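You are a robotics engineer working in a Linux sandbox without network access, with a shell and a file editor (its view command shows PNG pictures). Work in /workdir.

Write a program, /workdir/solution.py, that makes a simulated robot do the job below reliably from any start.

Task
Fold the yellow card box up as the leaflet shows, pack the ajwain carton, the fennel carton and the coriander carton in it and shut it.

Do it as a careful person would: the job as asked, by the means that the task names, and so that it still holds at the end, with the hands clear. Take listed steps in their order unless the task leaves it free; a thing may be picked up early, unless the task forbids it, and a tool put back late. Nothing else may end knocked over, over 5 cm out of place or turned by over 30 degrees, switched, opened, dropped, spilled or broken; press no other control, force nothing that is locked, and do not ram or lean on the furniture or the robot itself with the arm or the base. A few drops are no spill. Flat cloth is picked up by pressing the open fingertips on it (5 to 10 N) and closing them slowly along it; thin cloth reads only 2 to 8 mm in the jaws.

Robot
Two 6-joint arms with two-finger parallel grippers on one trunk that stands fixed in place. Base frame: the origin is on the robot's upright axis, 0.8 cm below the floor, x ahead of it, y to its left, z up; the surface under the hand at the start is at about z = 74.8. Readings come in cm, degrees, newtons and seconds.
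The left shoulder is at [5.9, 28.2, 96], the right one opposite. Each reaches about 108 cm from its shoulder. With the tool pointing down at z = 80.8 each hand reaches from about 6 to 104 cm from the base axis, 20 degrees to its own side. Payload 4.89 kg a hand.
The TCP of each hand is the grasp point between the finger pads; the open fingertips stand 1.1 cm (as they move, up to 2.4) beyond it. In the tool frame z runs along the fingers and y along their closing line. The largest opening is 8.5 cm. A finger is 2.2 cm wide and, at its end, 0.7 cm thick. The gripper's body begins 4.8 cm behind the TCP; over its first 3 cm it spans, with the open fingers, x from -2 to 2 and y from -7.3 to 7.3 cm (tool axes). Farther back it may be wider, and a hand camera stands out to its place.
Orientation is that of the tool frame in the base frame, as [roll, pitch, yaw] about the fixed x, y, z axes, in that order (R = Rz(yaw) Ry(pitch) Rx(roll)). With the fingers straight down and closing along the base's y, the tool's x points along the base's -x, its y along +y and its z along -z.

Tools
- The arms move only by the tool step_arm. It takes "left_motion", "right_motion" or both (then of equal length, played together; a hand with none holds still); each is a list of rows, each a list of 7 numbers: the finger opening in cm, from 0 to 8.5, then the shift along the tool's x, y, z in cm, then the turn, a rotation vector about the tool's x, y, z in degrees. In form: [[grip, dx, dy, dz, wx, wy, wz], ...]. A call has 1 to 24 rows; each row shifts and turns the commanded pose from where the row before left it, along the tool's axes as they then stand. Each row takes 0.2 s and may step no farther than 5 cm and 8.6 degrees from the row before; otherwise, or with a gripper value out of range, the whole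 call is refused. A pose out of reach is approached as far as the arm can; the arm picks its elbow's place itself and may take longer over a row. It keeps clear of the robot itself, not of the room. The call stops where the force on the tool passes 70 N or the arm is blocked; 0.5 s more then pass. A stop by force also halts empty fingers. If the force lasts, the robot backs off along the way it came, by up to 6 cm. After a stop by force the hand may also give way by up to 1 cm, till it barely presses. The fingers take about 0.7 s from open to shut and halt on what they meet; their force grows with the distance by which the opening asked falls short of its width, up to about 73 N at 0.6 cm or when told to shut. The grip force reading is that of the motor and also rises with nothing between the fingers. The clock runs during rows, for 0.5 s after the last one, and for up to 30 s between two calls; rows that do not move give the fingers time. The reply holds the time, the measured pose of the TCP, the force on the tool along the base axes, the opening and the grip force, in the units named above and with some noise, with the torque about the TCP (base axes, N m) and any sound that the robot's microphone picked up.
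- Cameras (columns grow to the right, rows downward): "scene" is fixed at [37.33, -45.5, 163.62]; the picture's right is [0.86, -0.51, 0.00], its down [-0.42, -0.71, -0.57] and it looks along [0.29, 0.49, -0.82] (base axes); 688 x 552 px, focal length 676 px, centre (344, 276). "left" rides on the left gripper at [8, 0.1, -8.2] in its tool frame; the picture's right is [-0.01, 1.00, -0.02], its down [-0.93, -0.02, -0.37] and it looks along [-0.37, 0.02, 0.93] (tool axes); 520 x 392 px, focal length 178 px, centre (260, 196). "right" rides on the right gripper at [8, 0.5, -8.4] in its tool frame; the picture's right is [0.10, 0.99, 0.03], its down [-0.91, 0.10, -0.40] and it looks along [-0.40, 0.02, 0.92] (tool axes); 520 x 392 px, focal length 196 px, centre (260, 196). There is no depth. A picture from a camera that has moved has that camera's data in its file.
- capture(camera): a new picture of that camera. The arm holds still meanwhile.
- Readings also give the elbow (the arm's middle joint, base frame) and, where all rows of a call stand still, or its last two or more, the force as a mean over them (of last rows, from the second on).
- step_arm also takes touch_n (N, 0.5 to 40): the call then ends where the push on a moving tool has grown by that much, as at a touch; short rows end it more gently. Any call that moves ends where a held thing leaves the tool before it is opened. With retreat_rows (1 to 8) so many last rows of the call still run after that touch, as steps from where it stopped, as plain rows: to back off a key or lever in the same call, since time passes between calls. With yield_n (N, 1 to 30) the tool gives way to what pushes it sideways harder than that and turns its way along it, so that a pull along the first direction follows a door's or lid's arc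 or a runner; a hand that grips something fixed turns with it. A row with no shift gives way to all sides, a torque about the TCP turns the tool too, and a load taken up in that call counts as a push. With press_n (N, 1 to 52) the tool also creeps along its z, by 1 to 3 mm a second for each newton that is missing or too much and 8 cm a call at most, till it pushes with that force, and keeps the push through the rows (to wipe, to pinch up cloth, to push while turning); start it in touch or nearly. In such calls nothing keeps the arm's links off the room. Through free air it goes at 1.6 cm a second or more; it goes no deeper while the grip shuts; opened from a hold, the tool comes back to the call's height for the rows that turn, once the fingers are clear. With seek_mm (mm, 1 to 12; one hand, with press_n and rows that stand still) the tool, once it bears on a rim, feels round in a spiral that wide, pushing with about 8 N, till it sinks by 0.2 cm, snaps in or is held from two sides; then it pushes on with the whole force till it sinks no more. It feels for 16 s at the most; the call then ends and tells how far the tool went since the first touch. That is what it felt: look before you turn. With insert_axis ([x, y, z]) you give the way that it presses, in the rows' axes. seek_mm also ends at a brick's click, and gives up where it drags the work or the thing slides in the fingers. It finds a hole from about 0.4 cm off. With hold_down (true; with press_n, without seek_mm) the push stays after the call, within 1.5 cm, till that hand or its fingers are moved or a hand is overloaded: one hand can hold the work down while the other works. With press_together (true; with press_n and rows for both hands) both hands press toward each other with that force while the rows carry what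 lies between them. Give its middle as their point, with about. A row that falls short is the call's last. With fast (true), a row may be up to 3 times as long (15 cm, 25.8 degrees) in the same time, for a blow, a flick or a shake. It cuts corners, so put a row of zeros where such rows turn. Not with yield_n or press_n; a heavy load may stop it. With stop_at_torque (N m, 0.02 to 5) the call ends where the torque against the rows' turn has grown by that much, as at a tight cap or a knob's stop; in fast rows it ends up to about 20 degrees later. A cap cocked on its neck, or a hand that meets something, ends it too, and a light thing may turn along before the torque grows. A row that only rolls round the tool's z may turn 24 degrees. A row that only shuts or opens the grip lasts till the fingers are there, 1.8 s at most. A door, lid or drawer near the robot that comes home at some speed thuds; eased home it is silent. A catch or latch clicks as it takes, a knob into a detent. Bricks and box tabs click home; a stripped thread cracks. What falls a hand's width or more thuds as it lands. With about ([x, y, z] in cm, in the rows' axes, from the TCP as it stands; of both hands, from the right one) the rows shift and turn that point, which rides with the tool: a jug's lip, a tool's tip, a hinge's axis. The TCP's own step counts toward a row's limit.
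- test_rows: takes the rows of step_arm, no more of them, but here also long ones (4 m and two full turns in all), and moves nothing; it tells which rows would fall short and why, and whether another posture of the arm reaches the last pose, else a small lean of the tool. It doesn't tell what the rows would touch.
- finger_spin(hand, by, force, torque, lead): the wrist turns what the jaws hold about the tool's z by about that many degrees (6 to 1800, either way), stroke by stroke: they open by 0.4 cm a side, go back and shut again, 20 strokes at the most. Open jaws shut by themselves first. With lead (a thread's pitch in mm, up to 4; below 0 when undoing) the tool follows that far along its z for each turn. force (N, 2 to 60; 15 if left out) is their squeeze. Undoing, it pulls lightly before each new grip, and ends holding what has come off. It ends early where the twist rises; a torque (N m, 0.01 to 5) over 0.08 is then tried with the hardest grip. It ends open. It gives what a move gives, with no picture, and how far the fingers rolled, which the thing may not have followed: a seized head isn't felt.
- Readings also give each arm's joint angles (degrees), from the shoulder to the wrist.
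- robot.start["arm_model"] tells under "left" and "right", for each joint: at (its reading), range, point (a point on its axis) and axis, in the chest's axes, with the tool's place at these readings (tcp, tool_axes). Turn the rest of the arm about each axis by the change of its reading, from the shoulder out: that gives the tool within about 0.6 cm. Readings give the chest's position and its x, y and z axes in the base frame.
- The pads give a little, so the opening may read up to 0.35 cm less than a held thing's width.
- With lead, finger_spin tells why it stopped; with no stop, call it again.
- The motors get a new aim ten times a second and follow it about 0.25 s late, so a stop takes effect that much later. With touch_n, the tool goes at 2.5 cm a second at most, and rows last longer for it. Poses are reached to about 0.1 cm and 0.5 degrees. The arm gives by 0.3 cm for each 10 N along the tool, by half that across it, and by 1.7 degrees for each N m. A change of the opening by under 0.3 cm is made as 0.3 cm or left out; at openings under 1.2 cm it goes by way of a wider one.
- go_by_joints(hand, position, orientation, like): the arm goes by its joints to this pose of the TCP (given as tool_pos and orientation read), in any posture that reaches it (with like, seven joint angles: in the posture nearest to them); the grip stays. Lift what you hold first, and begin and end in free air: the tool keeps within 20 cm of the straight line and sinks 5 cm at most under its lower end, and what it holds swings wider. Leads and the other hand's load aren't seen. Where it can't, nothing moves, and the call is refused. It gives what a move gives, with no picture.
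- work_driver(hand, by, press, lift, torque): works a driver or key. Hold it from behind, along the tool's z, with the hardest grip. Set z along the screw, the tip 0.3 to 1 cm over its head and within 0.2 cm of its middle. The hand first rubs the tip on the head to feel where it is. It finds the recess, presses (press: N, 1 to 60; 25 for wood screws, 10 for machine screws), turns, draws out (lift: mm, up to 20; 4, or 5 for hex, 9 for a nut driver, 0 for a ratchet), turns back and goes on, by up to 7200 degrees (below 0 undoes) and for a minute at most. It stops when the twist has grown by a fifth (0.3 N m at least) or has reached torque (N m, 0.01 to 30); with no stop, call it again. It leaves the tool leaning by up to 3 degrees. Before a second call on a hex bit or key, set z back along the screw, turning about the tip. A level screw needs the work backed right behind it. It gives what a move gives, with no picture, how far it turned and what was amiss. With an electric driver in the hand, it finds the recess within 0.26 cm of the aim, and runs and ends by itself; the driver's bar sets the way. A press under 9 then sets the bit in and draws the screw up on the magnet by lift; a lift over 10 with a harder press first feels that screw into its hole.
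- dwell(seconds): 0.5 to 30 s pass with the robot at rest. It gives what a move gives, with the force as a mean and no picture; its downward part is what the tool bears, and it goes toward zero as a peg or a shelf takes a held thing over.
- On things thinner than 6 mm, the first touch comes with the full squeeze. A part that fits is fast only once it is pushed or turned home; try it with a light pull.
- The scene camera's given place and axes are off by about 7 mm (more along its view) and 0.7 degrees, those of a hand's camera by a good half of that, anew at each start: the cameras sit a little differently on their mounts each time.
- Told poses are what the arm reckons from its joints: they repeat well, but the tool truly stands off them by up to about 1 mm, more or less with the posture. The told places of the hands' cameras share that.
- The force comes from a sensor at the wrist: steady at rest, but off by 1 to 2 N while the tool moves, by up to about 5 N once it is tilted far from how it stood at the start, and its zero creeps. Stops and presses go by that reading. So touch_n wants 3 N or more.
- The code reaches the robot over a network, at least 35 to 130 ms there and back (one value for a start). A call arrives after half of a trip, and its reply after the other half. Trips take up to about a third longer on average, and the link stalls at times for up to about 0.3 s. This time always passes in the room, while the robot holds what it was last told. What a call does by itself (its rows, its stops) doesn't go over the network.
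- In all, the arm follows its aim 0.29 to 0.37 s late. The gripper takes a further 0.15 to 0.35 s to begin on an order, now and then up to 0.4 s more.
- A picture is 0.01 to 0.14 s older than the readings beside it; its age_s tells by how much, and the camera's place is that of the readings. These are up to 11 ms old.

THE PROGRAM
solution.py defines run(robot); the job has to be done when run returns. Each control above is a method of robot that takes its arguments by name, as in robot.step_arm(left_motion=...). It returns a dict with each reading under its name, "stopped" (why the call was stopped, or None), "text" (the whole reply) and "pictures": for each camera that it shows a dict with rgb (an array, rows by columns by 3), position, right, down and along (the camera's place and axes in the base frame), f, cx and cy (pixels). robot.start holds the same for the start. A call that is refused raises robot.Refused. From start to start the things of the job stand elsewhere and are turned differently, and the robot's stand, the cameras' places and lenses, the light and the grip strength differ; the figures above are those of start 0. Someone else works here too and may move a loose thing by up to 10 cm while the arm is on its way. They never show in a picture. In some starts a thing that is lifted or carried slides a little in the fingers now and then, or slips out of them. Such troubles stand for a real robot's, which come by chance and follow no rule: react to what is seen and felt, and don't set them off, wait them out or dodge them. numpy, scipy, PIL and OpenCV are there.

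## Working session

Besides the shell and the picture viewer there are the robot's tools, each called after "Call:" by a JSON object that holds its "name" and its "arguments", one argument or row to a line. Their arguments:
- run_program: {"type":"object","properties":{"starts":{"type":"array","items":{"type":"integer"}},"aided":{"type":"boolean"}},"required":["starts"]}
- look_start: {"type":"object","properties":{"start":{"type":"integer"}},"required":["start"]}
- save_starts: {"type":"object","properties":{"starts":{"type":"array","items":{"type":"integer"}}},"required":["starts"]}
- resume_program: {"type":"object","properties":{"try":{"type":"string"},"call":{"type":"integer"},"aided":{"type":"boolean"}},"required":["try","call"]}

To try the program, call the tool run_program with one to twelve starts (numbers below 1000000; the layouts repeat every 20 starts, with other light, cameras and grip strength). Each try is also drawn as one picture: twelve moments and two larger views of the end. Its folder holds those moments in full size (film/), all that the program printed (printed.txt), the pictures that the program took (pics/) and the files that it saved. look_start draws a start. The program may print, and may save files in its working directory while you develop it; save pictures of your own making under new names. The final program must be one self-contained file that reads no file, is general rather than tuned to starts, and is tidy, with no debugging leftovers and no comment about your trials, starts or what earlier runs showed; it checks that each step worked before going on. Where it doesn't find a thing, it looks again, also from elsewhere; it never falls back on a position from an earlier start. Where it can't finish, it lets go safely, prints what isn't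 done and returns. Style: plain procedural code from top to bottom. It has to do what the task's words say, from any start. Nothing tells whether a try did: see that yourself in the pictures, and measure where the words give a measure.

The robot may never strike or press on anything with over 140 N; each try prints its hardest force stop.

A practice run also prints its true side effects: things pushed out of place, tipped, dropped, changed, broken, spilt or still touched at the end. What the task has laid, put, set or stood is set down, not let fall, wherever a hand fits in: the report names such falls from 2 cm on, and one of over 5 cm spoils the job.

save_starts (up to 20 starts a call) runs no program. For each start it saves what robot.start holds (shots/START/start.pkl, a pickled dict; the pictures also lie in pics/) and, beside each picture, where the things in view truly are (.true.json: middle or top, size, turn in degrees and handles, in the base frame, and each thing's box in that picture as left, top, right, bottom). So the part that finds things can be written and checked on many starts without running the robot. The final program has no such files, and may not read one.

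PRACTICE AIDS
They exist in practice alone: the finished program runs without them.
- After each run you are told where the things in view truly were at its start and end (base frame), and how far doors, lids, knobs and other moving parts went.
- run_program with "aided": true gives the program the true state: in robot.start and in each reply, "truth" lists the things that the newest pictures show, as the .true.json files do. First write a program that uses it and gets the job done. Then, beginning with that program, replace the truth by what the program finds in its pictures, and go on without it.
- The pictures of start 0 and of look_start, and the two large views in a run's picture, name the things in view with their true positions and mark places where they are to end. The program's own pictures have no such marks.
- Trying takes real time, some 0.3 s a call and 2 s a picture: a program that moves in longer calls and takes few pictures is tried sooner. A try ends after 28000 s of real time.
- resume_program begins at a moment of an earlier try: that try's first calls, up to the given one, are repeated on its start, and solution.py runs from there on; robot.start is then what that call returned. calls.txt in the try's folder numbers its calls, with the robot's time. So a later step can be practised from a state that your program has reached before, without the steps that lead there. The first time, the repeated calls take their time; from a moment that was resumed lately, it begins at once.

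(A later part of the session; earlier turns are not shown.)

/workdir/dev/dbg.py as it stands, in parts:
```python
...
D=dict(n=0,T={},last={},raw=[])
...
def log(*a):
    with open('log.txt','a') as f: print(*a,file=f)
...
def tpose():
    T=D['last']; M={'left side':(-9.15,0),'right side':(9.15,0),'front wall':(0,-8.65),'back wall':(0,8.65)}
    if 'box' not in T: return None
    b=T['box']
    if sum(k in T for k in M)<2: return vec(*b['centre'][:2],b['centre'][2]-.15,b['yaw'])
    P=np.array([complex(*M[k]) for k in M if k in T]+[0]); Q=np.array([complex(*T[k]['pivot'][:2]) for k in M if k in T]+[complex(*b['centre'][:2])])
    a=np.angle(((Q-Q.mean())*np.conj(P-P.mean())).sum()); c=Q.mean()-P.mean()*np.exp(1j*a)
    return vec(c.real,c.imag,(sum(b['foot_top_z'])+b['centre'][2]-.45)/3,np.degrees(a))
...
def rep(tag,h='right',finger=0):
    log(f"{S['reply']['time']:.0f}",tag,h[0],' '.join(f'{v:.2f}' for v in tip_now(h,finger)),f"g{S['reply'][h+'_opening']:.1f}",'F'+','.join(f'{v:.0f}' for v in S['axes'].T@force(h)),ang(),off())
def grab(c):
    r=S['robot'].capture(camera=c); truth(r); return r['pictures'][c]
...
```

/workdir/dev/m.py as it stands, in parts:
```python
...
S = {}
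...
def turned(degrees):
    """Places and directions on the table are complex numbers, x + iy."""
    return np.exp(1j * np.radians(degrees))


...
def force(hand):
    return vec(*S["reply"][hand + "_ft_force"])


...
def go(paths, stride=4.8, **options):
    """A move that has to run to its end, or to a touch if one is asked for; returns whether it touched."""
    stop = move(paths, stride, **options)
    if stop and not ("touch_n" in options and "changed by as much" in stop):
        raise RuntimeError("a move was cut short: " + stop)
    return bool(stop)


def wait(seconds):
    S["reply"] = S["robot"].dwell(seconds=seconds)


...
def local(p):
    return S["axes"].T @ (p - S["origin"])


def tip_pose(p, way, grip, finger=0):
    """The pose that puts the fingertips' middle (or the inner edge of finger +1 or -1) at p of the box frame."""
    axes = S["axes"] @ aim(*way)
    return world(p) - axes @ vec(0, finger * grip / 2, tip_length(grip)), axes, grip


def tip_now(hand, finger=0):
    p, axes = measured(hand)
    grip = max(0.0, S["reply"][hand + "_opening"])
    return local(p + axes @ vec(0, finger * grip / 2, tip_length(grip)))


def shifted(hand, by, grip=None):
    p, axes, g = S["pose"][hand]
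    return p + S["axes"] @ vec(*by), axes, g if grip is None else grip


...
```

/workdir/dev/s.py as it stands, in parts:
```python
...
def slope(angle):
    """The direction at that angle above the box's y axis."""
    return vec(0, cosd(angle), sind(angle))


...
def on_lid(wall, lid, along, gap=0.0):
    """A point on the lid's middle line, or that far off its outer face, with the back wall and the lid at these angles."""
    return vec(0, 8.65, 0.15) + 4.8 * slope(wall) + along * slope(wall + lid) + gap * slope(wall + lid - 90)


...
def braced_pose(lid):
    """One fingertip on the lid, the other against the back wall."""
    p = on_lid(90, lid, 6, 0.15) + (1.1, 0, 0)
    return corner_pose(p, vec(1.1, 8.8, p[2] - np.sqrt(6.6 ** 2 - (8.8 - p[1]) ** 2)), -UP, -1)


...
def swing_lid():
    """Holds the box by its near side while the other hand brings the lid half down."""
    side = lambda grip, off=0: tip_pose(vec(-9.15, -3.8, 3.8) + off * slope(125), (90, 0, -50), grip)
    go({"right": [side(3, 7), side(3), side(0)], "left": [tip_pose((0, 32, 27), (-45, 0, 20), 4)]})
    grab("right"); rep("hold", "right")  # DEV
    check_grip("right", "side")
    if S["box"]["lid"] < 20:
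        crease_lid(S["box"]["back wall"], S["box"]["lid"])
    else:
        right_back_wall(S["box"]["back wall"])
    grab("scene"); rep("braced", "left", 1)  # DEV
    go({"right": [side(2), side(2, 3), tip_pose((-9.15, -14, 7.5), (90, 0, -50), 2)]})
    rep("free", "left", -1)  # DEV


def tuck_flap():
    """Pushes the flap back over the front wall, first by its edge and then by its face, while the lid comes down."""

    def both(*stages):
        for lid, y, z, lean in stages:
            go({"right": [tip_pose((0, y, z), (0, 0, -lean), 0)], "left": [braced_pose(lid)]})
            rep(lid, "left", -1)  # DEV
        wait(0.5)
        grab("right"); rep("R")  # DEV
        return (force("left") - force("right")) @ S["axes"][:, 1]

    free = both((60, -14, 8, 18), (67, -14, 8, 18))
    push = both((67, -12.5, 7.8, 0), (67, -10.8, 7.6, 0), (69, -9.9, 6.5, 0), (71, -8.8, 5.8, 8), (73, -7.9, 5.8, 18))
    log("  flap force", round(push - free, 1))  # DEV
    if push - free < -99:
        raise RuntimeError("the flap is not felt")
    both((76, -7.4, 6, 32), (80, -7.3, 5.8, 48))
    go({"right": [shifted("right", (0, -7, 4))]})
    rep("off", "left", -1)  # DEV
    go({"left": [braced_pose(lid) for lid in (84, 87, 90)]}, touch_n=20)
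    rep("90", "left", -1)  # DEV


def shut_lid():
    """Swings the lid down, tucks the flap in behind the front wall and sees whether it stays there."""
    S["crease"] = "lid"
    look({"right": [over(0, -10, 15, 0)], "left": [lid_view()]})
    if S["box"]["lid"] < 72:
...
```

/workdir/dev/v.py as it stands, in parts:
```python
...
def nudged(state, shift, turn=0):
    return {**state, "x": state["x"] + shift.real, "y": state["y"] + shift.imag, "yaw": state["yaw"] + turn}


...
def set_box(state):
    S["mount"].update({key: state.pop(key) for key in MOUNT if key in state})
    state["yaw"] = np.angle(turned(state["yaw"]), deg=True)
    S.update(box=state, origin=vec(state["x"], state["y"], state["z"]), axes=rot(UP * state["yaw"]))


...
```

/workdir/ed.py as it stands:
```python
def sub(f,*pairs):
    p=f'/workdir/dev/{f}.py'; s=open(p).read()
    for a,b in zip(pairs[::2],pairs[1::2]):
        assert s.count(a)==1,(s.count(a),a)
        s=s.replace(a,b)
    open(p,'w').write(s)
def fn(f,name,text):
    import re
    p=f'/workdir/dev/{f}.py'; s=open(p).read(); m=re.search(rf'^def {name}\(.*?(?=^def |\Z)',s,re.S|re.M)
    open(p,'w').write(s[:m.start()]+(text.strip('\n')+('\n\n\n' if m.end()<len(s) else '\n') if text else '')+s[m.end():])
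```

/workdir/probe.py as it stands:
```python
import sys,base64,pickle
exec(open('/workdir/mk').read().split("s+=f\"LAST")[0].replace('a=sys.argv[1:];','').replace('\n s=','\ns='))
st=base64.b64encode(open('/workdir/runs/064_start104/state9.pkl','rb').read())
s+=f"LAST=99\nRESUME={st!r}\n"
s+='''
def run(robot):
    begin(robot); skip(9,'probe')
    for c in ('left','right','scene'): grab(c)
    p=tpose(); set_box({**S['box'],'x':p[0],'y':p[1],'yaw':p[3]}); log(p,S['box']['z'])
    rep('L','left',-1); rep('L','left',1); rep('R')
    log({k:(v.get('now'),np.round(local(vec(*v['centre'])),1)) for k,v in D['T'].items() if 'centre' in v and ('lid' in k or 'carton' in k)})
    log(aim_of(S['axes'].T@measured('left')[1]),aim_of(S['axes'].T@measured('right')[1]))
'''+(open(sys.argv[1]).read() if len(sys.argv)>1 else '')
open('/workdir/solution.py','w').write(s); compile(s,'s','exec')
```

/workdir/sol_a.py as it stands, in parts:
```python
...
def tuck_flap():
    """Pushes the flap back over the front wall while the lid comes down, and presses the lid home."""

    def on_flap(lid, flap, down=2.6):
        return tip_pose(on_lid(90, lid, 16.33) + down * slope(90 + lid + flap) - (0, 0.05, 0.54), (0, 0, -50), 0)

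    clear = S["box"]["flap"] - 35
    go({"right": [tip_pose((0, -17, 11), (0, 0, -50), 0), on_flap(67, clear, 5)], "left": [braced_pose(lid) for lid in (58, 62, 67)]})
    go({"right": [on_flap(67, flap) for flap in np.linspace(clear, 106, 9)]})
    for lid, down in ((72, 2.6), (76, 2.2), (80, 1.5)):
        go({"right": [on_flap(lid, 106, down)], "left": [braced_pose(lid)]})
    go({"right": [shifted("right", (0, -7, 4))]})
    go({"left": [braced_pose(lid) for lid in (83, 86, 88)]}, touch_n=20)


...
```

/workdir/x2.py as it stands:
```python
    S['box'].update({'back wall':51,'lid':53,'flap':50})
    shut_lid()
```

Call:
{"name": "resume_program", "arguments": {
  "try": "063_start104",
  "call": 520,
  "aided": true
}}

```text
start 104: the program crashed; ended at 970 s after 39 calls; force stops 0; side effects: none; picture: runs/069_start104/film.png
truly, at the start (base frame, cm): yellow card box middle [65.1, 18.0, 74.5], turned 57.0 degrees; ajwain carton middle [53.3, -6.6, 75.6], turned 34.0 degrees; yellow card box inside top [65.0, 18.1, 74.7], turned 57.0 degrees; fennel carton middle [70.8, -9.4, 75.6], turned 157.0 degrees; coriander carton middle [53.0, -27.6, 75.6], turned 162.0 degrees; yellow card box right back ear middle [62.2, 33.7, 74.5], turned to 0.0 degrees (shut 90.0, open 0.0); yellow card box right side middle [71.4, 27.7, 74.5], turned to -0.0 degrees (shut 90.0, open 0.0); yellow card box back wall middle [55.8, 24.1, 74.5], turned to -0.0 degrees (shut 90.0, open 0.0); yellow card box right lid wing middle [52.5, 38.8, 74.5], turned to 0.0 degrees (shut 90.0, open 0.0); yellow card box lid middle [47.0, 29.8, 74.5], turned to -0.0 degrees (shut 90.0, open 0.0); yellow card box right front ear middle [80.8, 21.6, 74.5], turned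 to -0.0 degrees (shut 90.0, open 0.0); yellow card box front wall middle [74.4, 12.0, 74.5], turned to -0.0 degrees (shut 90.0, open 0.0); yellow card box left back ear middle [49.6, 14.3, 74.5], turned to 0.0 degrees (shut 90.0, open 0.0); yellow card box left side middle [58.8, 8.3, 74.5], turned to 0.0 degrees (shut 90.0, open 0.0); yellow card box wall top middle [76.7, 10.5, 74.5], turned to -0.0 degrees (shut 90.0, open 0.0); yellow card box left lid wing middle [41.0, 21.1, 74.5], turned to 0.0 degrees (shut 90.0, open 0.0)
truly, at the end (base frame, cm): yellow card box middle [61.4, 19.5, 74.5], turned 4.0 degrees; ajwain carton middle [66.8, 20.8, 75.9], turned 93.0 degrees; yellow card box inside top [61.4, 19.6, 74.7], turned 4.0 degrees; fennel carton middle [55.8, 20.2, 75.9], turned -85.0 degrees; coriander carton middle [61.2, 20.5, 75.9], turned -86.0 degrees; yellow card box wall top middle [62.0, 11.1, 79.4], turned to 88.5 degrees (shut 90.0, open 0.0); yellow card box front wall middle [62.0, 10.8, 77.0], turned to 89.4 degrees (shut 90.0, open 0.0); yellow card box inner wall middle [62.0, 11.5, 77.0], turned to 90.6 degrees (shut 90.0, open 0.0); yellow card box lid flap middle [61.0, 25.0, 95.0], turned to 44.4 degrees (shut 90.0, open 0.0); yellow card box lid middle [60.7, 28.9, 86.2], turned to 53.4 degrees (shut 90.0, open 0.0); yellow card box left side middle [52.2, 18.8, 77.0], turned to 89.6 degrees (shut 90.0, open 0.0); yellow card box right side middle [70.5, 20.1, 77.0], turned to 89.8 degrees (shut 90.0, open 0.0); yellow card box left lid wing middle [52.1, 26.4, 86.0], turned to 88.9 degrees (shut 90.0, open 0.0); yellow card box right lid wing middle [69.5, 27.6, 86.0], turned to 89.2 degrees (shut 90.0, open 0.0); yellow card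 box left back ear middle [54.3, 27.4, 77.0], turned to 86.8 degrees (shut 90.0, open 0.0); yellow card box right back ear middle [67.2, 28.4, 76.9], turned to 86.9 degrees (shut 90.0, open 0.0)
truly, parts that move: yellow card box right back ear turns from 90 (shut) to 0 (open) degrees: 0 at the start, 0 to 87 on the way, 86.9 at the end; yellow card box right side turns from 90 (shut) to 0 (open) degrees: -0 at the start, -0 to 89.8 on the way, 89.8 at the end; yellow card box back wall turns from 90 (shut) to 0 (open) degrees: -0 at the start, -0 to 90.3 on the way, 52 at the end; yellow card box right lid wing turns from 90 (shut) to 0 (open) degrees: 0 at the start, 0 to 89.6 on the way, 89.2 at the end; yellow card box lid turns from 90 (shut) to 0 (open) degrees: -0 at the start, -0 to 85.8 on the way, 53.4 at the end; yellow card box right front ear turns from 90 (shut) to 0 (open) degrees: -0 at the start, -0 to -0 on the way, -0 at the end; yellow card box front wall turns from 90 (shut) to 0 (open) degrees: -0 at the start, -0 to 89.4 on the way, 89.4 at the end; yellow card box left back ear turns from 90 (shut) to 0 (open) degrees: 0 at the start, 0 to 89.8 on the way, 86.8 at the end
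Traceback (most recent call last):
  File "solution.py", line 1636, in run
    shut_lid()
    ~~~~~~~~^^
  File "solution.py", line 1500, in shut_lid
    raise RuntimeError("the lid does not stay shut")
RuntimeError: the lid does not stay shut
```

```bash
cd /workdir; ./lg | tail -24
```

```text
[-89.57  -0.17  10.  ] [0.23 0.3  0.2 ]
911 look1 box a0.54 at 61.1,20.8,4 err -0.0 0.0 -0.0 -0.0
917 hold r -9.16 -3.73 3.63 g0.3 F4,4,-1  | -0.0 -0.1 -0.2
925 braced l -0.04 8.89 4.15 g6.6 F0,3,-0 bw=85 l=60 nbe=89 | 0.0 -0.2 -0.4
928 free l -0.03 3.92 8.62 g6.6 F0,2,0 bw=83 | 0.1 -0.4 -0.2
931 60 l -0.06 3.60 8.10 g6.6 F1,2,0 l=66 | 0.1 -0.4 -0.1
932 67 l -0.09 3.24 7.44 g6.6 F1,2,1 l=72 | 0.1 -0.4 -0.1
933 R r -0.04 -13.96 7.93 g0.0 F2,2,-0  | 0.0 -0.4 -0.1
935 67 l -0.09 3.29 7.42 g6.6 F1,2,1  | 0.0 -0.4 -0.1
936 67 l -0.09 3.37 7.57 g6.6 F0,4,5 f=53 | 0.0 -0.4 -0.1
937 69 l -0.11 3.29 7.60 g6.7 F-0,5,8 f=74 | 0.0 -0.4 -0.1
939 71 l -0.08 3.38 7.37 g6.5 F-0,9,11 f=85 | 0.1 -0.1 -0.1
STOP stopped in row 2 (left hand): the held thing left the tool; the comman
941 73 l 0.02 3.05 7.30 g6.8 F-1,7,11 f=101 | 0.2 -0.3 -0.3
942 R r -0.04 -7.94 5.68 g0.0 F2,-2,-3  | 0.2 -0.3 -0.3
  flap force 8.2
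943 76 l 0.07 2.89 7.07 g6.8 F-0,7,12 bw=85 f=106 | 0.2 -0.3 -0.3
945 80 l 0.06 2.76 6.45 g6.7 F2,5,8 f=99 | 0.2 -0.5 -0.1
946 R r -0.04 -7.36 5.74 g0.0 F4,2,-2  | 0.1 -0.5 -0.1
STOP stopped in row 2 (left hand): the held thing left the tool; the comman
948 off l 0.01 2.71 6.12 g6.5 F1,1,1 bw=90 l=77 f=56 | 0.2 -1.3 -0.1
949 90 l 0.06 2.58 5.35 g6.6 F-1,1,7 l=86 f=43 | 0.2 -1.3 -0.1
  scan lid [87, 91]:40 [50, 55]:86
970 look2 box a0.80 at 61.4,19.5,4 err 0.0 0.1 -0.0 0.4 bw50/52 l54/53 f44/44
```

```bash
cd /workdir; cat > /tmp/e.py <<'EOF'
exec(open('/workdir/ed.py').read())
fn('s','tuck_flap','''
def tuck_flap():
    """Pushes the flap back over the front wall while the lid comes down, and presses the lid home."""

    def on_flap(lid, flap, down=2.6):
        return tip_pose(on_lid(90, lid, 16.33) + down * slope(90 + lid + flap) - (0, 0.05, 0.54), (0, 0, -50), 0)

    def squeeze():
        wait(0.5)
        return (force("left") - force("right")) @ S["axes"][:, 1]

    clear = S["box"]["flap"] - 35
    go({"right": [tip_pose((0, -17, 11), (0, 0, -50), 0), on_flap(67, clear, 5)], "left": [braced_pose(lid) for lid in (59, 65, 70)]})
    free = squeeze()
    grab("right"); D["ang"] = {}; rep("67", "left", -1)  # DEV
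    go({"right": [on_flap(67, flap) for flap in np.linspace(clear, 106, 9)]})
    D["ang"] = {}; rep("pushed", "left", -1); log("  flap force", round(squeeze() - free, 1))  # DEV
    if squeeze() < free + 3:
        raise RuntimeError("the finger has missed the flap")
    for lid, down in ((72, 2.6), (76, 2.2), (80, 1.6)):
        go({"right": [on_flap(lid, 106, down)], "left": [braced_pose(lid + 3)]})
    D["ang"] = {}; rep(lid, "left", -1)  # DEV
    go({"right": [shifted("right", (0, -7, 4))]})
    rep("off", "left", -1)  # DEV
    go({"left": [braced_pose(lid) for lid in (86, 89, 91)]}, touch_n=20)
    rep("90", "left", -1)  # DEV
''')
EOF
python3 /tmp/e.py; python3 probe.py x2.py
```

```text
(no output)
```

Call:
{"name": "resume_program", "arguments": {
  "try": "063_start104",
  "call": 520,
  "aided": true
}}

```text
start 104: the program crashed; ended at 939 s after 19 calls; force stops 0; side effects: seed box back is still touched; seed box lid is still touched; picture: runs/070_start104/film.png
truly, at the start (base frame, cm): yellow card box middle [65.1, 18.0, 74.5], turned 57.0 degrees; ajwain carton middle [53.3, -6.6, 75.6], turned 34.0 degrees; yellow card box inside top [65.0, 18.1, 74.7], turned 57.0 degrees; fennel carton middle [70.8, -9.4, 75.6], turned 157.0 degrees; coriander carton middle [53.0, -27.6, 75.6], turned 162.0 degrees; yellow card box right back ear middle [62.2, 33.7, 74.5], turned to 0.0 degrees (shut 90.0, open 0.0); yellow card box right side middle [71.4, 27.7, 74.5], turned to -0.0 degrees (shut 90.0, open 0.0); yellow card box back wall middle [55.8, 24.1, 74.5], turned to -0.0 degrees (shut 90.0, open 0.0); yellow card box right lid wing middle [52.5, 38.8, 74.5], turned to 0.0 degrees (shut 90.0, open 0.0); yellow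 card box lid middle [47.0, 29.8, 74.5], turned to -0.0 degrees (shut 90.0, open 0.0); yellow card box right front ear middle [80.8, 21.6, 74.5], turned to -0.0 degrees (shut 90.0, open 0.0); yellow card box front wall middle [74.4, 12.0, 74.5], turned to -0.0 degrees (shut 90.0, open 0.0); yellow card box left back ear middle [49.6, 14.3, 74.5], turned to 0.0 degrees (shut 90.0, open 0.0); yellow card box left side middle [58.8, 8.3, 74.5], turned to 0.0 degrees (shut 90.0, open 0.0); yellow card box wall top middle [76.7, 10.5, 74.5], turned to -0.0 degrees (shut 90.0, open 0.0); yellow card box left lid wing middle [41.0, 21.1, 74.5], turned to 0.0 degrees (shut 90.0, open 0.0)
truly, at the end (base frame, cm): yellow card box middle [61.3, 20.6, 74.5], turned 4.0 degrees; yellow card box lid flap middle [61.8, 12.1, 80.7], turned to 53.6 degrees (shut 90.0, open 0.0); yellow card box wall top middle [61.8, 12.3, 79.4], turned to 88.5 degrees (shut 90.0, open 0.0); yellow card box back wall middle [60.7, 29.4, 77.0], turned to 86.5 degrees (shut 90.0, open 0.0); yellow card box lid middle [61.2, 21.5, 80.7], turned to 83.9 degrees (shut 90.0, open 0.0); yellow card box front wall middle [61.8, 11.9, 77.0], turned to 89.4 degrees (shut 90.0, open 0.0); yellow card box left lid wing middle [52.5, 20.3, 78.9], turned to 89.0 degrees (shut 90.0, open 0.0); yellow card box right lid wing middle [70.0, 21.5, 78.9], turned to 89.2 degrees (shut 90.0, open 0.0); yellow card box left side middle [52.1, 20.0, 77.0], turned to 89.6 degrees (shut 90.0, open 0.0); leaflet middle [97.9, 18.7, 87.7], turned -81.0 degrees
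truly, parts that move: yellow card box right back ear turns from 90 (shut) to 0 (open) degrees: 0 at the start, 0 to 87 on the way, 86.9 at the end; yellow card box right side turns from 90 (shut) to 0 (open) degrees: -0 at the start, -0 to 89.8 on the way, 89.8 at the end; yellow card box back wall turns from 90 (shut) to 0 (open) degrees: -0 at the start, -0 to 86.5 on the way, 86.5 at the end; yellow card box right lid wing turns from 90 (shut) to 0 (open) degrees: 0 at the start, 0 to 89.6 on the way, 89.2 at the end; yellow card box lid turns from 90 (shut) to 0 (open) degrees: -0 at the start, -0 to 83.9 on the way, 83.9 at the end; yellow card box right front ear turns from 90 (shut) to 0 (open) degrees: -0 at the start, -0 to -0 on the way, -0 at the end; yellow card box front wall turns from 90 (shut) to 0 (open) degrees: -0 at the start, -0 to 89.4 on the way, 89.4 at the end; yellow card box left back ear turns from 90 (shut) to 0 (open) degrees: 0 at the start, 0 to 89.3 on the way, 89.3 at the end
Traceback (most recent call last):
  File "solution.py", line 1640, in run
    shut_lid()
    ~~~~~~~~^^
  File "solution.py", line 1493, in shut_lid
    tuck_flap()
    ~~~~~~~~~^^
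  File "solution.py", line 1477, in tuck_flap
    raise RuntimeError("the finger has missed the flap")
RuntimeError: the finger has missed the flap
```

```bash
cd /workdir; ./lg | tail -14
```

```text
== 9 probe t=908.1
[61.14 20.74 74.38  4.17] 74.35800336906782
908 L l -4.33 21.96 22.96 g8.5 F1,1,0 fw=89 wt=88 iw=91 bw=52 l=53 f=41 fs=90 fW=90 ns=90 nbe=87 nW=89 | 0.0 0.0 0.0
908 L l 4.19 22.02 22.98 g8.5 F1,1,0  | 0.0 0.0 0.0
908 R r 0.12 -12.05 17.03 g8.5 F1,-1,-0  | 0.0 0.0 0.0
{'ajwain carton': (None, array([5.5, 0.8, 1.5])), 'fennel carton': (None, array([-5.6,  1. ,  1.5])), 'coriander carton': (None, array([-0.1,  0.9,  1.5])), 'lid flap': (41.3, array([-0. ,  5.7, 20.7])), 'lid': (53.4, ar
[-89.57  -0.17  10.  ] [0.23 0.3  0.2 ]
910 look1 box a0.55 at 61.1,20.8,4 err -0.0 0.0 -0.0 -0.1
916 hold r -9.07 -3.75 3.67 g0.3 F4,5,-0  | 0.1 -0.0 -0.1
926 braced l -0.06 8.89 4.16 g6.6 F1,3,1 bw=85 l=60 nbe=89 | 0.1 -0.2 -0.4
930 free l -0.07 3.91 8.57 g6.6 F0,2,1 bw=83 l=62 | 0.1 -0.4 -0.3
934 67 l -0.06 3.06 7.11 g6.6 F0,2,1 fw=89 wt=88 iw=91 bw=85 l=75 f=41 fs=90 fW=90 ns=90 nbe=89 nW=89 | 0.1 -0.4 -0.1
937 pushed l -0.06 3.06 7.09 g6.6 F0,1,1 fw=89 wt=88 iw=91 bw=86 l=84 f=54 fs=90 fW=89 ns=90 nbe=89 nW=89 | 0.1 -0.1 -0.4
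  flap force -0.7
```

```bash
cd /workdir; python3 - <<'EOF'
exec(open('/workdir/ed.py').read())
sub('s','for lid in (59, 65, 70)','for lid in (58, 62, 67)','braced_pose(lid + 3)','braced_pose(lid + 2)','(86, 89, 91)','(85, 88, 91)')
EOF
python3 probe.py x2.py
```

```text
(no output)
```

Call:
{"name": "resume_program", "arguments": {
  "try": "063_start104",
  "call": 520,
  "aided": true
}}

```text
start 104: the program crashed; ended at 938 s after 19 calls; force stops 0; side effects: seed box back is still touched; seed box lid is still touched; picture: runs/071_start104/film.png
truly, at the start (base frame, cm): yellow card box middle [65.1, 18.0, 74.5], turned 57.0 degrees; ajwain carton middle [53.3, -6.6, 75.6], turned 34.0 degrees; yellow card box inside top [65.0, 18.1, 74.7], turned 57.0 degrees; fennel carton middle [70.8, -9.4, 75.6], turned 157.0 degrees; coriander carton middle [53.0, -27.6, 75.6], turned 162.0 degrees; yellow card box right back ear middle [62.2, 33.7, 74.5], turned to 0.0 degrees (shut 90.0, open 0.0); yellow card box right side middle [71.4, 27.7, 74.5], turned to -0.0 degrees (shut 90.0, open 0.0); yellow card box back wall middle [55.8, 24.1, 74.5], turned to -0.0 degrees (shut 90.0, open 0.0); yellow card box right lid wing middle [52.5, 38.8, 74.5], turned to 0.0 degrees (shut 90.0, open 0.0); yellow card box lid middle [47.0, 29.8, 74.5], turned to -0.0 degrees (shut 90.0, open 0.0); yellow card box right front ear middle [80.8, 21.6, 74.5], turned to -0.0 degrees (shut 90.0, open 0.0); yellow card box front wall middle [74.4, 12.0, 74.5], turned to -0.0 degrees (shut 90.0, open 0.0); yellow card box left back ear middle [49.6, 14.3, 74.5], turned to 0.0 degrees (shut 90.0, open 0.0); yellow card box left side middle [58.8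, 8.3, 74.5], turned to 0.0 degrees (shut 90.0, open 0.0); yellow card box wall top middle [76.7, 10.5, 74.5], turned to -0.0 degrees (shut 90.0, open 0.0); yellow card box left lid wing middle [41.0, 21.1, 74.5], turned to 0.0 degrees (shut 90.0, open 0.0)
truly, at the end (base frame, cm): yellow card box middle [61.2, 20.6, 74.5], turned 4.0 degrees; yellow card box lid flap middle [61.8, 12.1, 80.7], turned to 53.9 degrees (shut 90.0, open 0.0); yellow card box wall top middle [61.8, 12.3, 79.4], turned to 88.5 degrees (shut 90.0, open 0.0); yellow card box back wall middle [60.6, 29.4, 77.0], turned to 86.6 degrees (shut 90.0, open 0.0); yellow card box lid middle [61.2, 21.5, 80.7], turned to 83.9 degrees (shut 90.0, open 0.0); yellow card box front wall middle [61.8, 12.0, 77.0], turned to 89.4 degrees (shut 90.0, open 0.0); yellow card box left lid wing middle [52.5, 20.3, 78.9], turned to 89.0 degrees (shut 90.0, open 0.0); yellow card box right lid wing middle [69.9, 21.5, 78.9], turned to 89.1 degrees (shut 90.0, open 0.0); yellow card box left side middle [52.1, 20.0, 77.0], turned to 89.8 degrees (shut 90.0, open 0.0); leaflet middle [97.9, 18.7, 87.7], turned -81.0 degrees
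truly, parts that move: yellow card box right back ear turns from 90 (shut) to 0 (open) degrees: 0 at the start, 0 to 87 on the way, 87 at the end; yellow card box right side turns from 90 (shut) to 0 (open) degrees: -0 at the start, -0 to 89.8 on the way, 89.8 at the end; yellow card box back wall turns from 90 (shut) to 0 (open) degrees: -0 at the start, -0 to 86.6 on the way, 86.6 at the end; yellow card box right lid wing turns from 90 (shut) to 0 (open) degrees: 0 at the start, 0 to 89.6 on the way, 89.1 at the end; yellow card box lid turns from 90 (shut) to 0 (open) degrees: -0 at the start, -0 to 83.9 on the way, 83.9 at the end; yellow card box right front ear turns from 90 (shut) to 0 (open) degrees: -0 at the start, -0 to -0 on the way, -0 at the end; yellow card box front wall turns from 90 (shut) to 0 (open) degrees: -0 at the start, -0 to 89.4 on the way, 89.4 at the end; yellow card box left back ear turns from 90 (shut) to 0 (open) degrees: 0 at the start, 0 to 89.4 on the way, 89.4 at the end
Traceback (most recent call last):
  File "solution.py", line 1640, in run
    shut_lid()
    ~~~~~~~~^^
  File "solution.py", line 1493, in shut_lid
    tuck_flap()
    ~~~~~~~~~^^
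  File "solution.py", line 1477, in tuck_flap
    raise RuntimeError("the finger has missed the flap")
RuntimeError: the finger has missed the flap
```

```bash
cd /workdir; ./lg | tail -11
```

```text
908 L l 4.19 22.02 22.98 g8.5 F1,1,0  | 0.0 0.0 0.0
908 R r 0.12 -12.05 17.03 g8.5 F1,-1,-0  | 0.0 0.0 0.0
{'ajwain carton': (None, array([5.5, 0.8, 1.5])), 'fennel carton': (None, array([-5.6,  1. ,  1.5])), 'coriander carton': (None, array([-0.1,  0.9,  1.5])), 'lid flap': (41.3, array([-0. ,  5.7, 20.7])), 'lid': (53.4, ar
[-89.57  -0.17  10.  ] [0.23 0.3  0.2 ]
910 look1 box a0.55 at 61.1,20.8,4 err -0.0 0.0 -0.0 -0.1
916 hold r -9.12 -3.73 3.73 g0.3 F4,4,-1  | 0.0 -0.0 0.1
926 braced l -0.08 8.81 4.17 g6.6 F1,3,1 bw=86 l=59 | 0.1 -0.2 -0.2
929 free l -0.08 3.91 8.59 g6.6 F1,2,0 bw=82 l=62 | 0.1 -0.4 -0.1
933 67 l -0.07 3.20 7.40 g6.6 F1,2,1 fw=89 wt=88 iw=91 bw=85 l=72 f=41 fs=90 fW=89 ns=90 nbe=89 nW=89 | 0.1 -0.4 -0.1
936 pushed l -0.06 3.19 7.38 g6.6 F0,1,0 fw=89 wt=88 iw=91 bw=87 l=84 f=54 fs=90 fW=89 ns=90 nbe=89 nW=89 | 0.1 -0.1 -0.2
  flap force -0.3
```

```bash
cd /workdir; tail -8 runs/071_start104/calls.txt; cat > x1.py <<'EOF'
    set_box(nudged(S['box'],0.4j*turned(S['box']['yaw'])))
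    def on_flap(lid, flap, down=2.6):
        return tip_pose(on_lid(90, lid, 16.33) + down * slope(90 + lid + flap) - (0, 0.05, 0.54), (0, 0, -50), 0)
    def tr(tag):
        T=D['T']; w,l,f=(T[k]['now'] for k in ('back wall','lid','lid flap')); s=local(tpose()[:3])[1]
        h=on_lid(w,l,16.33)+(0,s,0); t=tip_now('right'); e=h+3.93*slope(w+l+f)
        log(tag,f"bw{w:.0f} sum{w+l:.1f} f{f:.0f} s{s:.1f} hinge",h[1:],'edge',e[1:],'tip',t[1:],f"r{(t-h)@slope(w+l+f):.2f} n{(t-h)@slope(w+l+f-90):.2f}",np.round(S['axes'].T@force('left'))[1:],np.round(S['axes'].T@force('right'))[1:])
    tr('0')
    for f in np.linspace(6,106,9):
        go({'right':[on_flap(67,f)]}); tr(f)
EOF
python3 probe.py x1.py
```

```text
532 925.6 s capture
533 928.8 s step_arm
534 932.1 s step_arm
535 933.2 s dwell
536 933.3 s capture
537 935.8 s step_arm
538 937.0 s dwell
539 938.0 s dwell
```

Call:
{"name": "resume_program", "arguments": {
  "try": "071_start104",
  "call": 535,
  "aided": true
}}

```text
start 104: the program ran to its end; ended at 943 s after 12 calls; force stops 0; side effects: seed box back is still touched; seed box lid is still touched; picture: runs/072_start104/film.png
truly, at the start (base frame, cm): yellow card box middle [65.1, 18.0, 74.5], turned 57.0 degrees; ajwain carton middle [53.3, -6.6, 75.6], turned 34.0 degrees; yellow card box inside top [65.0, 18.1, 74.7], turned 57.0 degrees; fennel carton middle [70.8, -9.4, 75.6], turned 157.0 degrees; coriander carton middle [53.0, -27.6, 75.6], turned 162.0 degrees; yellow card box right back ear middle [62.2, 33.7, 74.5], turned to 0.0 degrees (shut 90.0, open 0.0); yellow card box right side middle [71.4, 27.7, 74.5], turned to -0.0 degrees (shut 90.0, open 0.0); yellow card box back wall middle [55.8,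 24.1, 74.5], turned to -0.0 degrees (shut 90.0, open 0.0); yellow card box right lid wing middle [52.5, 38.8, 74.5], turned to 0.0 degrees (shut 90.0, open 0.0); yellow card box lid middle [47.0, 29.8, 74.5], turned to -0.0 degrees (shut 90.0, open 0.0); yellow card box right front ear middle [80.8, 21.6, 74.5], turned to -0.0 degrees (shut 90.0, open 0.0); yellow card box front wall middle [74.4, 12.0, 74.5], turned to -0.0 degrees (shut 90.0, open 0.0); yellow card box left back ear middle [49.6, 14.3, 74.5], turned to 0.0 degrees (shut 90.0, open 0.0); yellow card box left side middle [58.8, 8.3, 74.5], turned to 0.0 degrees (shut 90.0, open 0.0); yellow card box wall top middle [76.7, 10.5, 74.5], turned to -0.0 degrees (shut 90.0, open 0.0); yellow card box left lid wing middle [41.0, 21.1, 74.5], turned to 0.0 degrees (shut 90.0, open 0.0)
truly, at the end (base frame, cm): yellow card box middle [61.2, 20.6, 74.5], turned 4.0 degrees; yellow card box lid flap middle [61.8, 12.1, 80.7], turned to 53.9 degrees (shut 90.0, open 0.0); yellow card box wall top middle [61.8, 12.3, 79.4], turned to 88.5 degrees (shut 90.0, open 0.0); yellow card box back wall middle [60.6, 29.4, 77.0], turned to 86.7 degrees (shut 90.0, open 0.0); yellow card box lid middle [61.1, 21.5, 80.7], turned to 83.7 degrees (shut 90.0, open 0.0); yellow card box front wall middle [61.8, 12.0, 77.0], turned to 89.4 degrees (shut 90.0, open 0.0); yellow card box left back ear middle [54.2, 28.5, 76.9], turned to 89.4 degrees (shut 90.0, open 0.0); yellow card box left lid wing middle [52.5, 20.3, 78.9], turned to 88.9 degrees (shut 90.0, open 0.0); yellow card box left side middle [52.1, 20.0, 77.0], turned to 89.8 degrees (shut 90.0, open 0.0); leaflet middle [97.9, 18.7, 87.7], turned -81.0 degrees
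truly, parts that move: yellow card box right back ear turns from 90 (shut) to 0 (open) degrees: 0 at the start, 0 to 89.3 on the way, 89.2 at the end; yellow card box right side turns from 90 (shut) to 0 (open) degrees: -0 at the start, -0 to 89.8 on the way, 89.8 at the end; yellow card box back wall turns from 90 (shut) to 0 (open) degrees: -0 at the start, -0 to 86.7 on the way, 86.7 at the end; yellow card box right lid wing turns from 90 (shut) to 0 (open) degrees: 0 at the start, 0 to 89.6 on the way, 89.3 at the end; yellow card box lid turns from 90 (shut) to 0 (open) degrees: -0 at the start, -0 to 83.7 on the way, 83.7 at the end; yellow card box right front ear turns from 90 (shut) to 0 (open) degrees: -0 at the start, -0 to -0 on the way, -0 at the end; yellow card box front wall turns from 90 (shut) to 0 (open) degrees: -0 at the start, -0 to 89.4 on the way, 89.4 at the end; yellow card box left back ear turns from 90 (shut) to 0 (open) degrees: 0 at the start, 0 to 89.4 on the way, 89.4 at the end
```

```bash
cd /workdir; ./lg | tail -11
```

```text
[ 0.01  0.1  32.  ] [  0.12  -0.24 -49.9 ]
0 bw85 sum156.8 f41 s-0.4 hinge [-6.32 11.36] edge [-10.05  10.14] tip [-11.21  11.44] r4.62 n1.60 [2. 1.] [ 4. -1.]
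6.0 bw85 sum156.8 f41 s-0.4 hinge [-6.32 11.36] edge [-10.05  10.14] tip [-8.99 11.53] r2.49 n1.00 [2. 1.] [ 4. -1.]
18.5 bw85 sum156.8 f41 s-0.4 hinge [-6.32 11.36] edge [-10.05  10.14] tip [-9.13 10.95] r2.81 n0.49 [2. 1.] [ 4. -1.]
31.0 bw85 sum157.0 f47 s-0.4 hinge [-6.34 11.31] edge [-9.92  9.7 ] tip [-9.13 10.42] r2.91 n0.33 [2. 1.] [ 4. -0.]
43.5 bw85 sum157.8 f54 s-0.4 hinge [-6.44 11.1 ] edge [-9.78  9.02] tip [-8.94  9.87] r2.77 n0.28 [1. 0.] [4. 0.]
56.0 bw85 sum159.4 f58 s-0.4 hinge [-6.63 10.68] edge [-9.75  8.29] tip [-8.73  9.37] r2.46 n0.24 [1. 0.] [ 4. -0.]
68.5 bw86 sum161.9 f59 s-0.2 hinge [-6.69 10.01] edge [-9.68  7.46] tip [-8.33  8.92] r1.95 n0.23 [1. 0.] [ 3. -0.]
81.0 bw86 sum164.9 f59 s-0.2 hinge [-6.95  9.19] edge [-9.8   6.49] tip [-7.9   8.57] r1.12 n0.20 [2. 0.] [ 3. -0.]
93.5 bw86 sum167.8 f59 s-0.1 hinge [-7.13  8.39] edge [-9.84  5.54] tip [-7.4   8.35] r0.21 n0.17 [2. 0.] [3. 0.]
106.0 bw87 sum170.4 f54 s-0.1 hinge [-7.27  7.67] edge [-10.09   4.92] tip [-6.79  8.19] r-0.72 n0.04 [1. 0.] [ 4. -0.]
```

```bash
cd /workdir; python3 - <<'EOF'
exec(open('/workdir/ed.py').read())
sub('s','''def tuck_flap():''','''def renew_flap_crease():
    """Bends the flap of the half shut lid back by its edge, as a fingertip would slide off the face of one that stands too flat."""

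    def at(flap):
        lean = max(flap - 54, 0) / 2.5
        edge = on_lid(90, 67, 16.33) + 3.9 * slope(157 + flap)
        return tip_pose(edge + 1.5 * slope(lean - 90) - 1.1 * slope(lean), (0, 0, -lean), 0)

    way = [tip_pose((0, -14, 9), (0, 0, 0), 0)] + [at(flap) for flap in range(40, 113, 12)]
    go({"right": way, "left": [braced_pose(lid) for lid in (58, 62, 67)]})
    rep("renewed", "left", -1)  # DEV
    go({"right": way[-2::-1]})
    S["box"]["flap"] = 54


def tuck_flap():''','''    clear = S["box"]["flap"] - 35
''','''    if S["box"]["flap"] < 48 or S["box"]["lid"] > 20:
        renew_flap_crease()
    clear = S["box"]["flap"] - 35
''','''on_flap(67, clear, 5)], "left": [braced_pose(lid) for lid in (58, 62, 67)]})''','''on_flap(67, clear, 5)]})''',
'''go({"right": way, "left": [braced_pose(lid) for lid in (58, 62, 67)]})''','''go({"right": way})''',
'''    rep("free", "left", -1)  # DEV
''','''    go({"right": [tip_pose((0, -17, 11), (0, 0, -50), 0)], "left": [braced_pose(lid) for lid in (58, 62, 67)]})
''','''go({"right": [tip_pose((0, -17, 11), (0, 0, -50), 0), on_flap(67, clear, 5)]})''','''go({"right": [on_flap(67, clear, 7), on_flap(67, clear, 5)]})''')
EOF
python3 probe.py x2.py
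```

```text
(no output)
```

Call:
{"name": "resume_program", "arguments": {
  "try": "063_start104",
  "call": 520,
  "aided": true
}}

```text
start 104: the program ran to its end; ended at 972 s after 34 calls; force stops 0; side effects: none; picture: runs/073_start104/film.png
truly, at the start (base frame, cm): yellow card box middle [65.1, 18.0, 74.5], turned 57.0 degrees; ajwain carton middle [53.3, -6.6, 75.6], turned 34.0 degrees; yellow card box inside top [65.0, 18.1, 74.7], turned 57.0 degrees; fennel carton middle [70.8, -9.4, 75.6], turned 157.0 degrees; coriander carton middle [53.0, -27.6, 75.6], turned 162.0 degrees; yellow card box right back ear middle [62.2, 33.7, 74.5], turned to 0.0 degrees (shut 90.0, open 0.0); yellow card box right side middle [71.4, 27.7, 74.5], turned to -0.0 degrees (shut 90.0, open 0.0); yellow card box back wall middle [55.8, 24.1, 74.5], turned to -0.0 degrees (shut 90.0, open 0.0); yellow card box right lid wing middle [52.5, 38.8, 74.5], turned to 0.0 degrees (shut 90.0, open 0.0); yellow card box lid middle [47.0, 29.8, 74.5], turned to -0.0 degrees (shut 90.0, open 0.0); yellow card box right front ear middle [80.8, 21.6, 74.5], turned to -0.0 degrees (shut 90.0, open 0.0); yellow card box front wall middle [74.4, 12.0, 74.5], turned to -0.0 degrees (shut 90.0, open 0.0); yellow card box left back ear middle [49.6, 14.3, 74.5], turned to 0.0 degrees (shut 90.0, open 0.0); yellow card box left side middle [58.8, 8.3, 74.5], turned to 0.0 degrees (shut 90.0, open 0.0); yellow card box wall top middle [76.7, 10.5, 74.5], turned to -0.0 degrees (shut 90.0, open 0.0); yellow card box left lid wing middle [41.0, 21.1, 74.5], turned to 0.0 degrees (shut 90.0, open 0.0)
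truly, at the end (base frame, cm): yellow card box wall top middle [61.8, 12.3, 79.4], turned to 88.5 degrees (shut 90.0, open 0.0); yellow card box front wall middle [61.9, 11.9, 77.0], turned to 89.4 degrees (shut 90.0, open 0.0); yellow card box lid flap middle [61.8, 13.1, 77.2], turned to 86.6 degrees (shut 90.0, open 0.0); yellow card box inner wall middle [61.8, 12.7, 77.0], turned to 90.6 degrees (shut 90.0, open 0.0); yellow card box lid middle [61.2, 21.3, 79.3], turned to 93.1 degrees (shut 90.0, open 0.0); yellow card box left lid wing middle [52.5, 20.4, 77.4], turned to 88.8 degrees (shut 90.0, open 0.0); yellow card box left side middle [52.1, 20.0, 77.0], turned to 89.6 degrees (shut 90.0, open 0.0); yellow card box right side middle [70.4, 21.2, 77.0], turned to 89.8 degrees (shut 90.0, open 0.0); yellow card box back wall middle [60.7, 29.4, 77.0], turned to 87.4 degrees (shut 90.0, open 0.0); leaflet middle [97.9, 18.7, 87.7], turned -81.0 degrees
truly, parts that move: yellow card box right back ear turns from 90 (shut) to 0 (open) degrees: 0 at the start, 0 to 87 on the way, 86.9 at the end; yellow card box right side turns from 90 (shut) to 0 (open) degrees: -0 at the start, -0 to 89.8 on the way, 89.8 at the end; yellow card box back wall turns from 90 (shut) to 0 (open) degrees: -0 at the start, -0 to 87.4 on the way, 87.4 at the end; yellow card box right lid wing turns from 90 (shut) to 0 (open) degrees: 0 at the start, 0 to 89.6 on the way, 89 at the end; yellow card box lid turns from 90 (shut) to 0 (open) degrees: -0 at the start, -0 to 93.1 on the way, 93.1 at the end; yellow card box right front ear turns from 90 (shut) to 0 (open) degrees: -0 at the start, -0 to -0 on the way, -0 at the end; yellow card box front wall turns from 90 (shut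) to 0 (open) degrees: -0 at the start, -0 to 89.4 on the way, 89.4 at the end; yellow card box left back ear turns from 90 (shut) to 0 (open) degrees: 0 at the start, 0 to 89.4 on the way, 89.4 at the end
```

```bash
cd /workdir; ./lg | tail -13
```

```text
[-89.57  -0.17  10.  ] [0.23 0.3  0.2 ]
910 look1 box a0.55 at 61.1,20.8,4 err -0.0 0.0 -0.0 -0.1
916 hold r -9.07 -3.75 3.67 g0.3 F4,5,-0  | 0.1 -0.0 -0.1
926 braced l -0.06 8.89 4.16 g6.6 F1,3,1 bw=85 l=60 nbe=89 | 0.1 -0.2 -0.4
936 renewed l -0.02 3.39 7.55 g6.7 F1,8,4 l=71 f=107 | 0.1 -0.0 -0.4
941 67 l -0.05 3.20 7.42 g6.6 F1,2,0 fw=89 wt=88 iw=91 bw=85 l=72 f=56 fs=90 fW=89 ns=90 nbe=89 nW=89 | 0.2 -0.3 -0.2
944 pushed l -0.06 3.30 7.41 g6.7 F1,6,-1 fw=89 wt=88 iw=91 bw=85 l=75 f=108 fs=90 fW=89 ns=90 nbe=89 nW=89 | 0.1 -0.0 -0.4
  flap force 9.8
949 80 l -0.02 2.80 6.31 g6.7 F-0,6,9 fw=89 wt=88 iw=91 bw=86 l=82 f=107 fs=90 fW=89 ns=90 nbe=89 nW=89 | 0.2 -0.0 -0.1
950 off l -0.09 2.70 5.93 g6.6 F1,2,2 l=85 f=91 | 0.1 -0.2 -0.2
951 90 l -0.06 2.67 4.95 g6.6 F1,2,2 l=93 f=87 | 0.1 -0.2 -0.2
  scan lid [87, 90]:136 [89, 89]:139
971 look2 box a0.86 at 61.2,20.6,4 err -0.0 0.0 -0.0 0.6 bw88/87 l90/93 f87/87
```

```bash
cd /workdir; ./mk
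```

```text
(no output)
```

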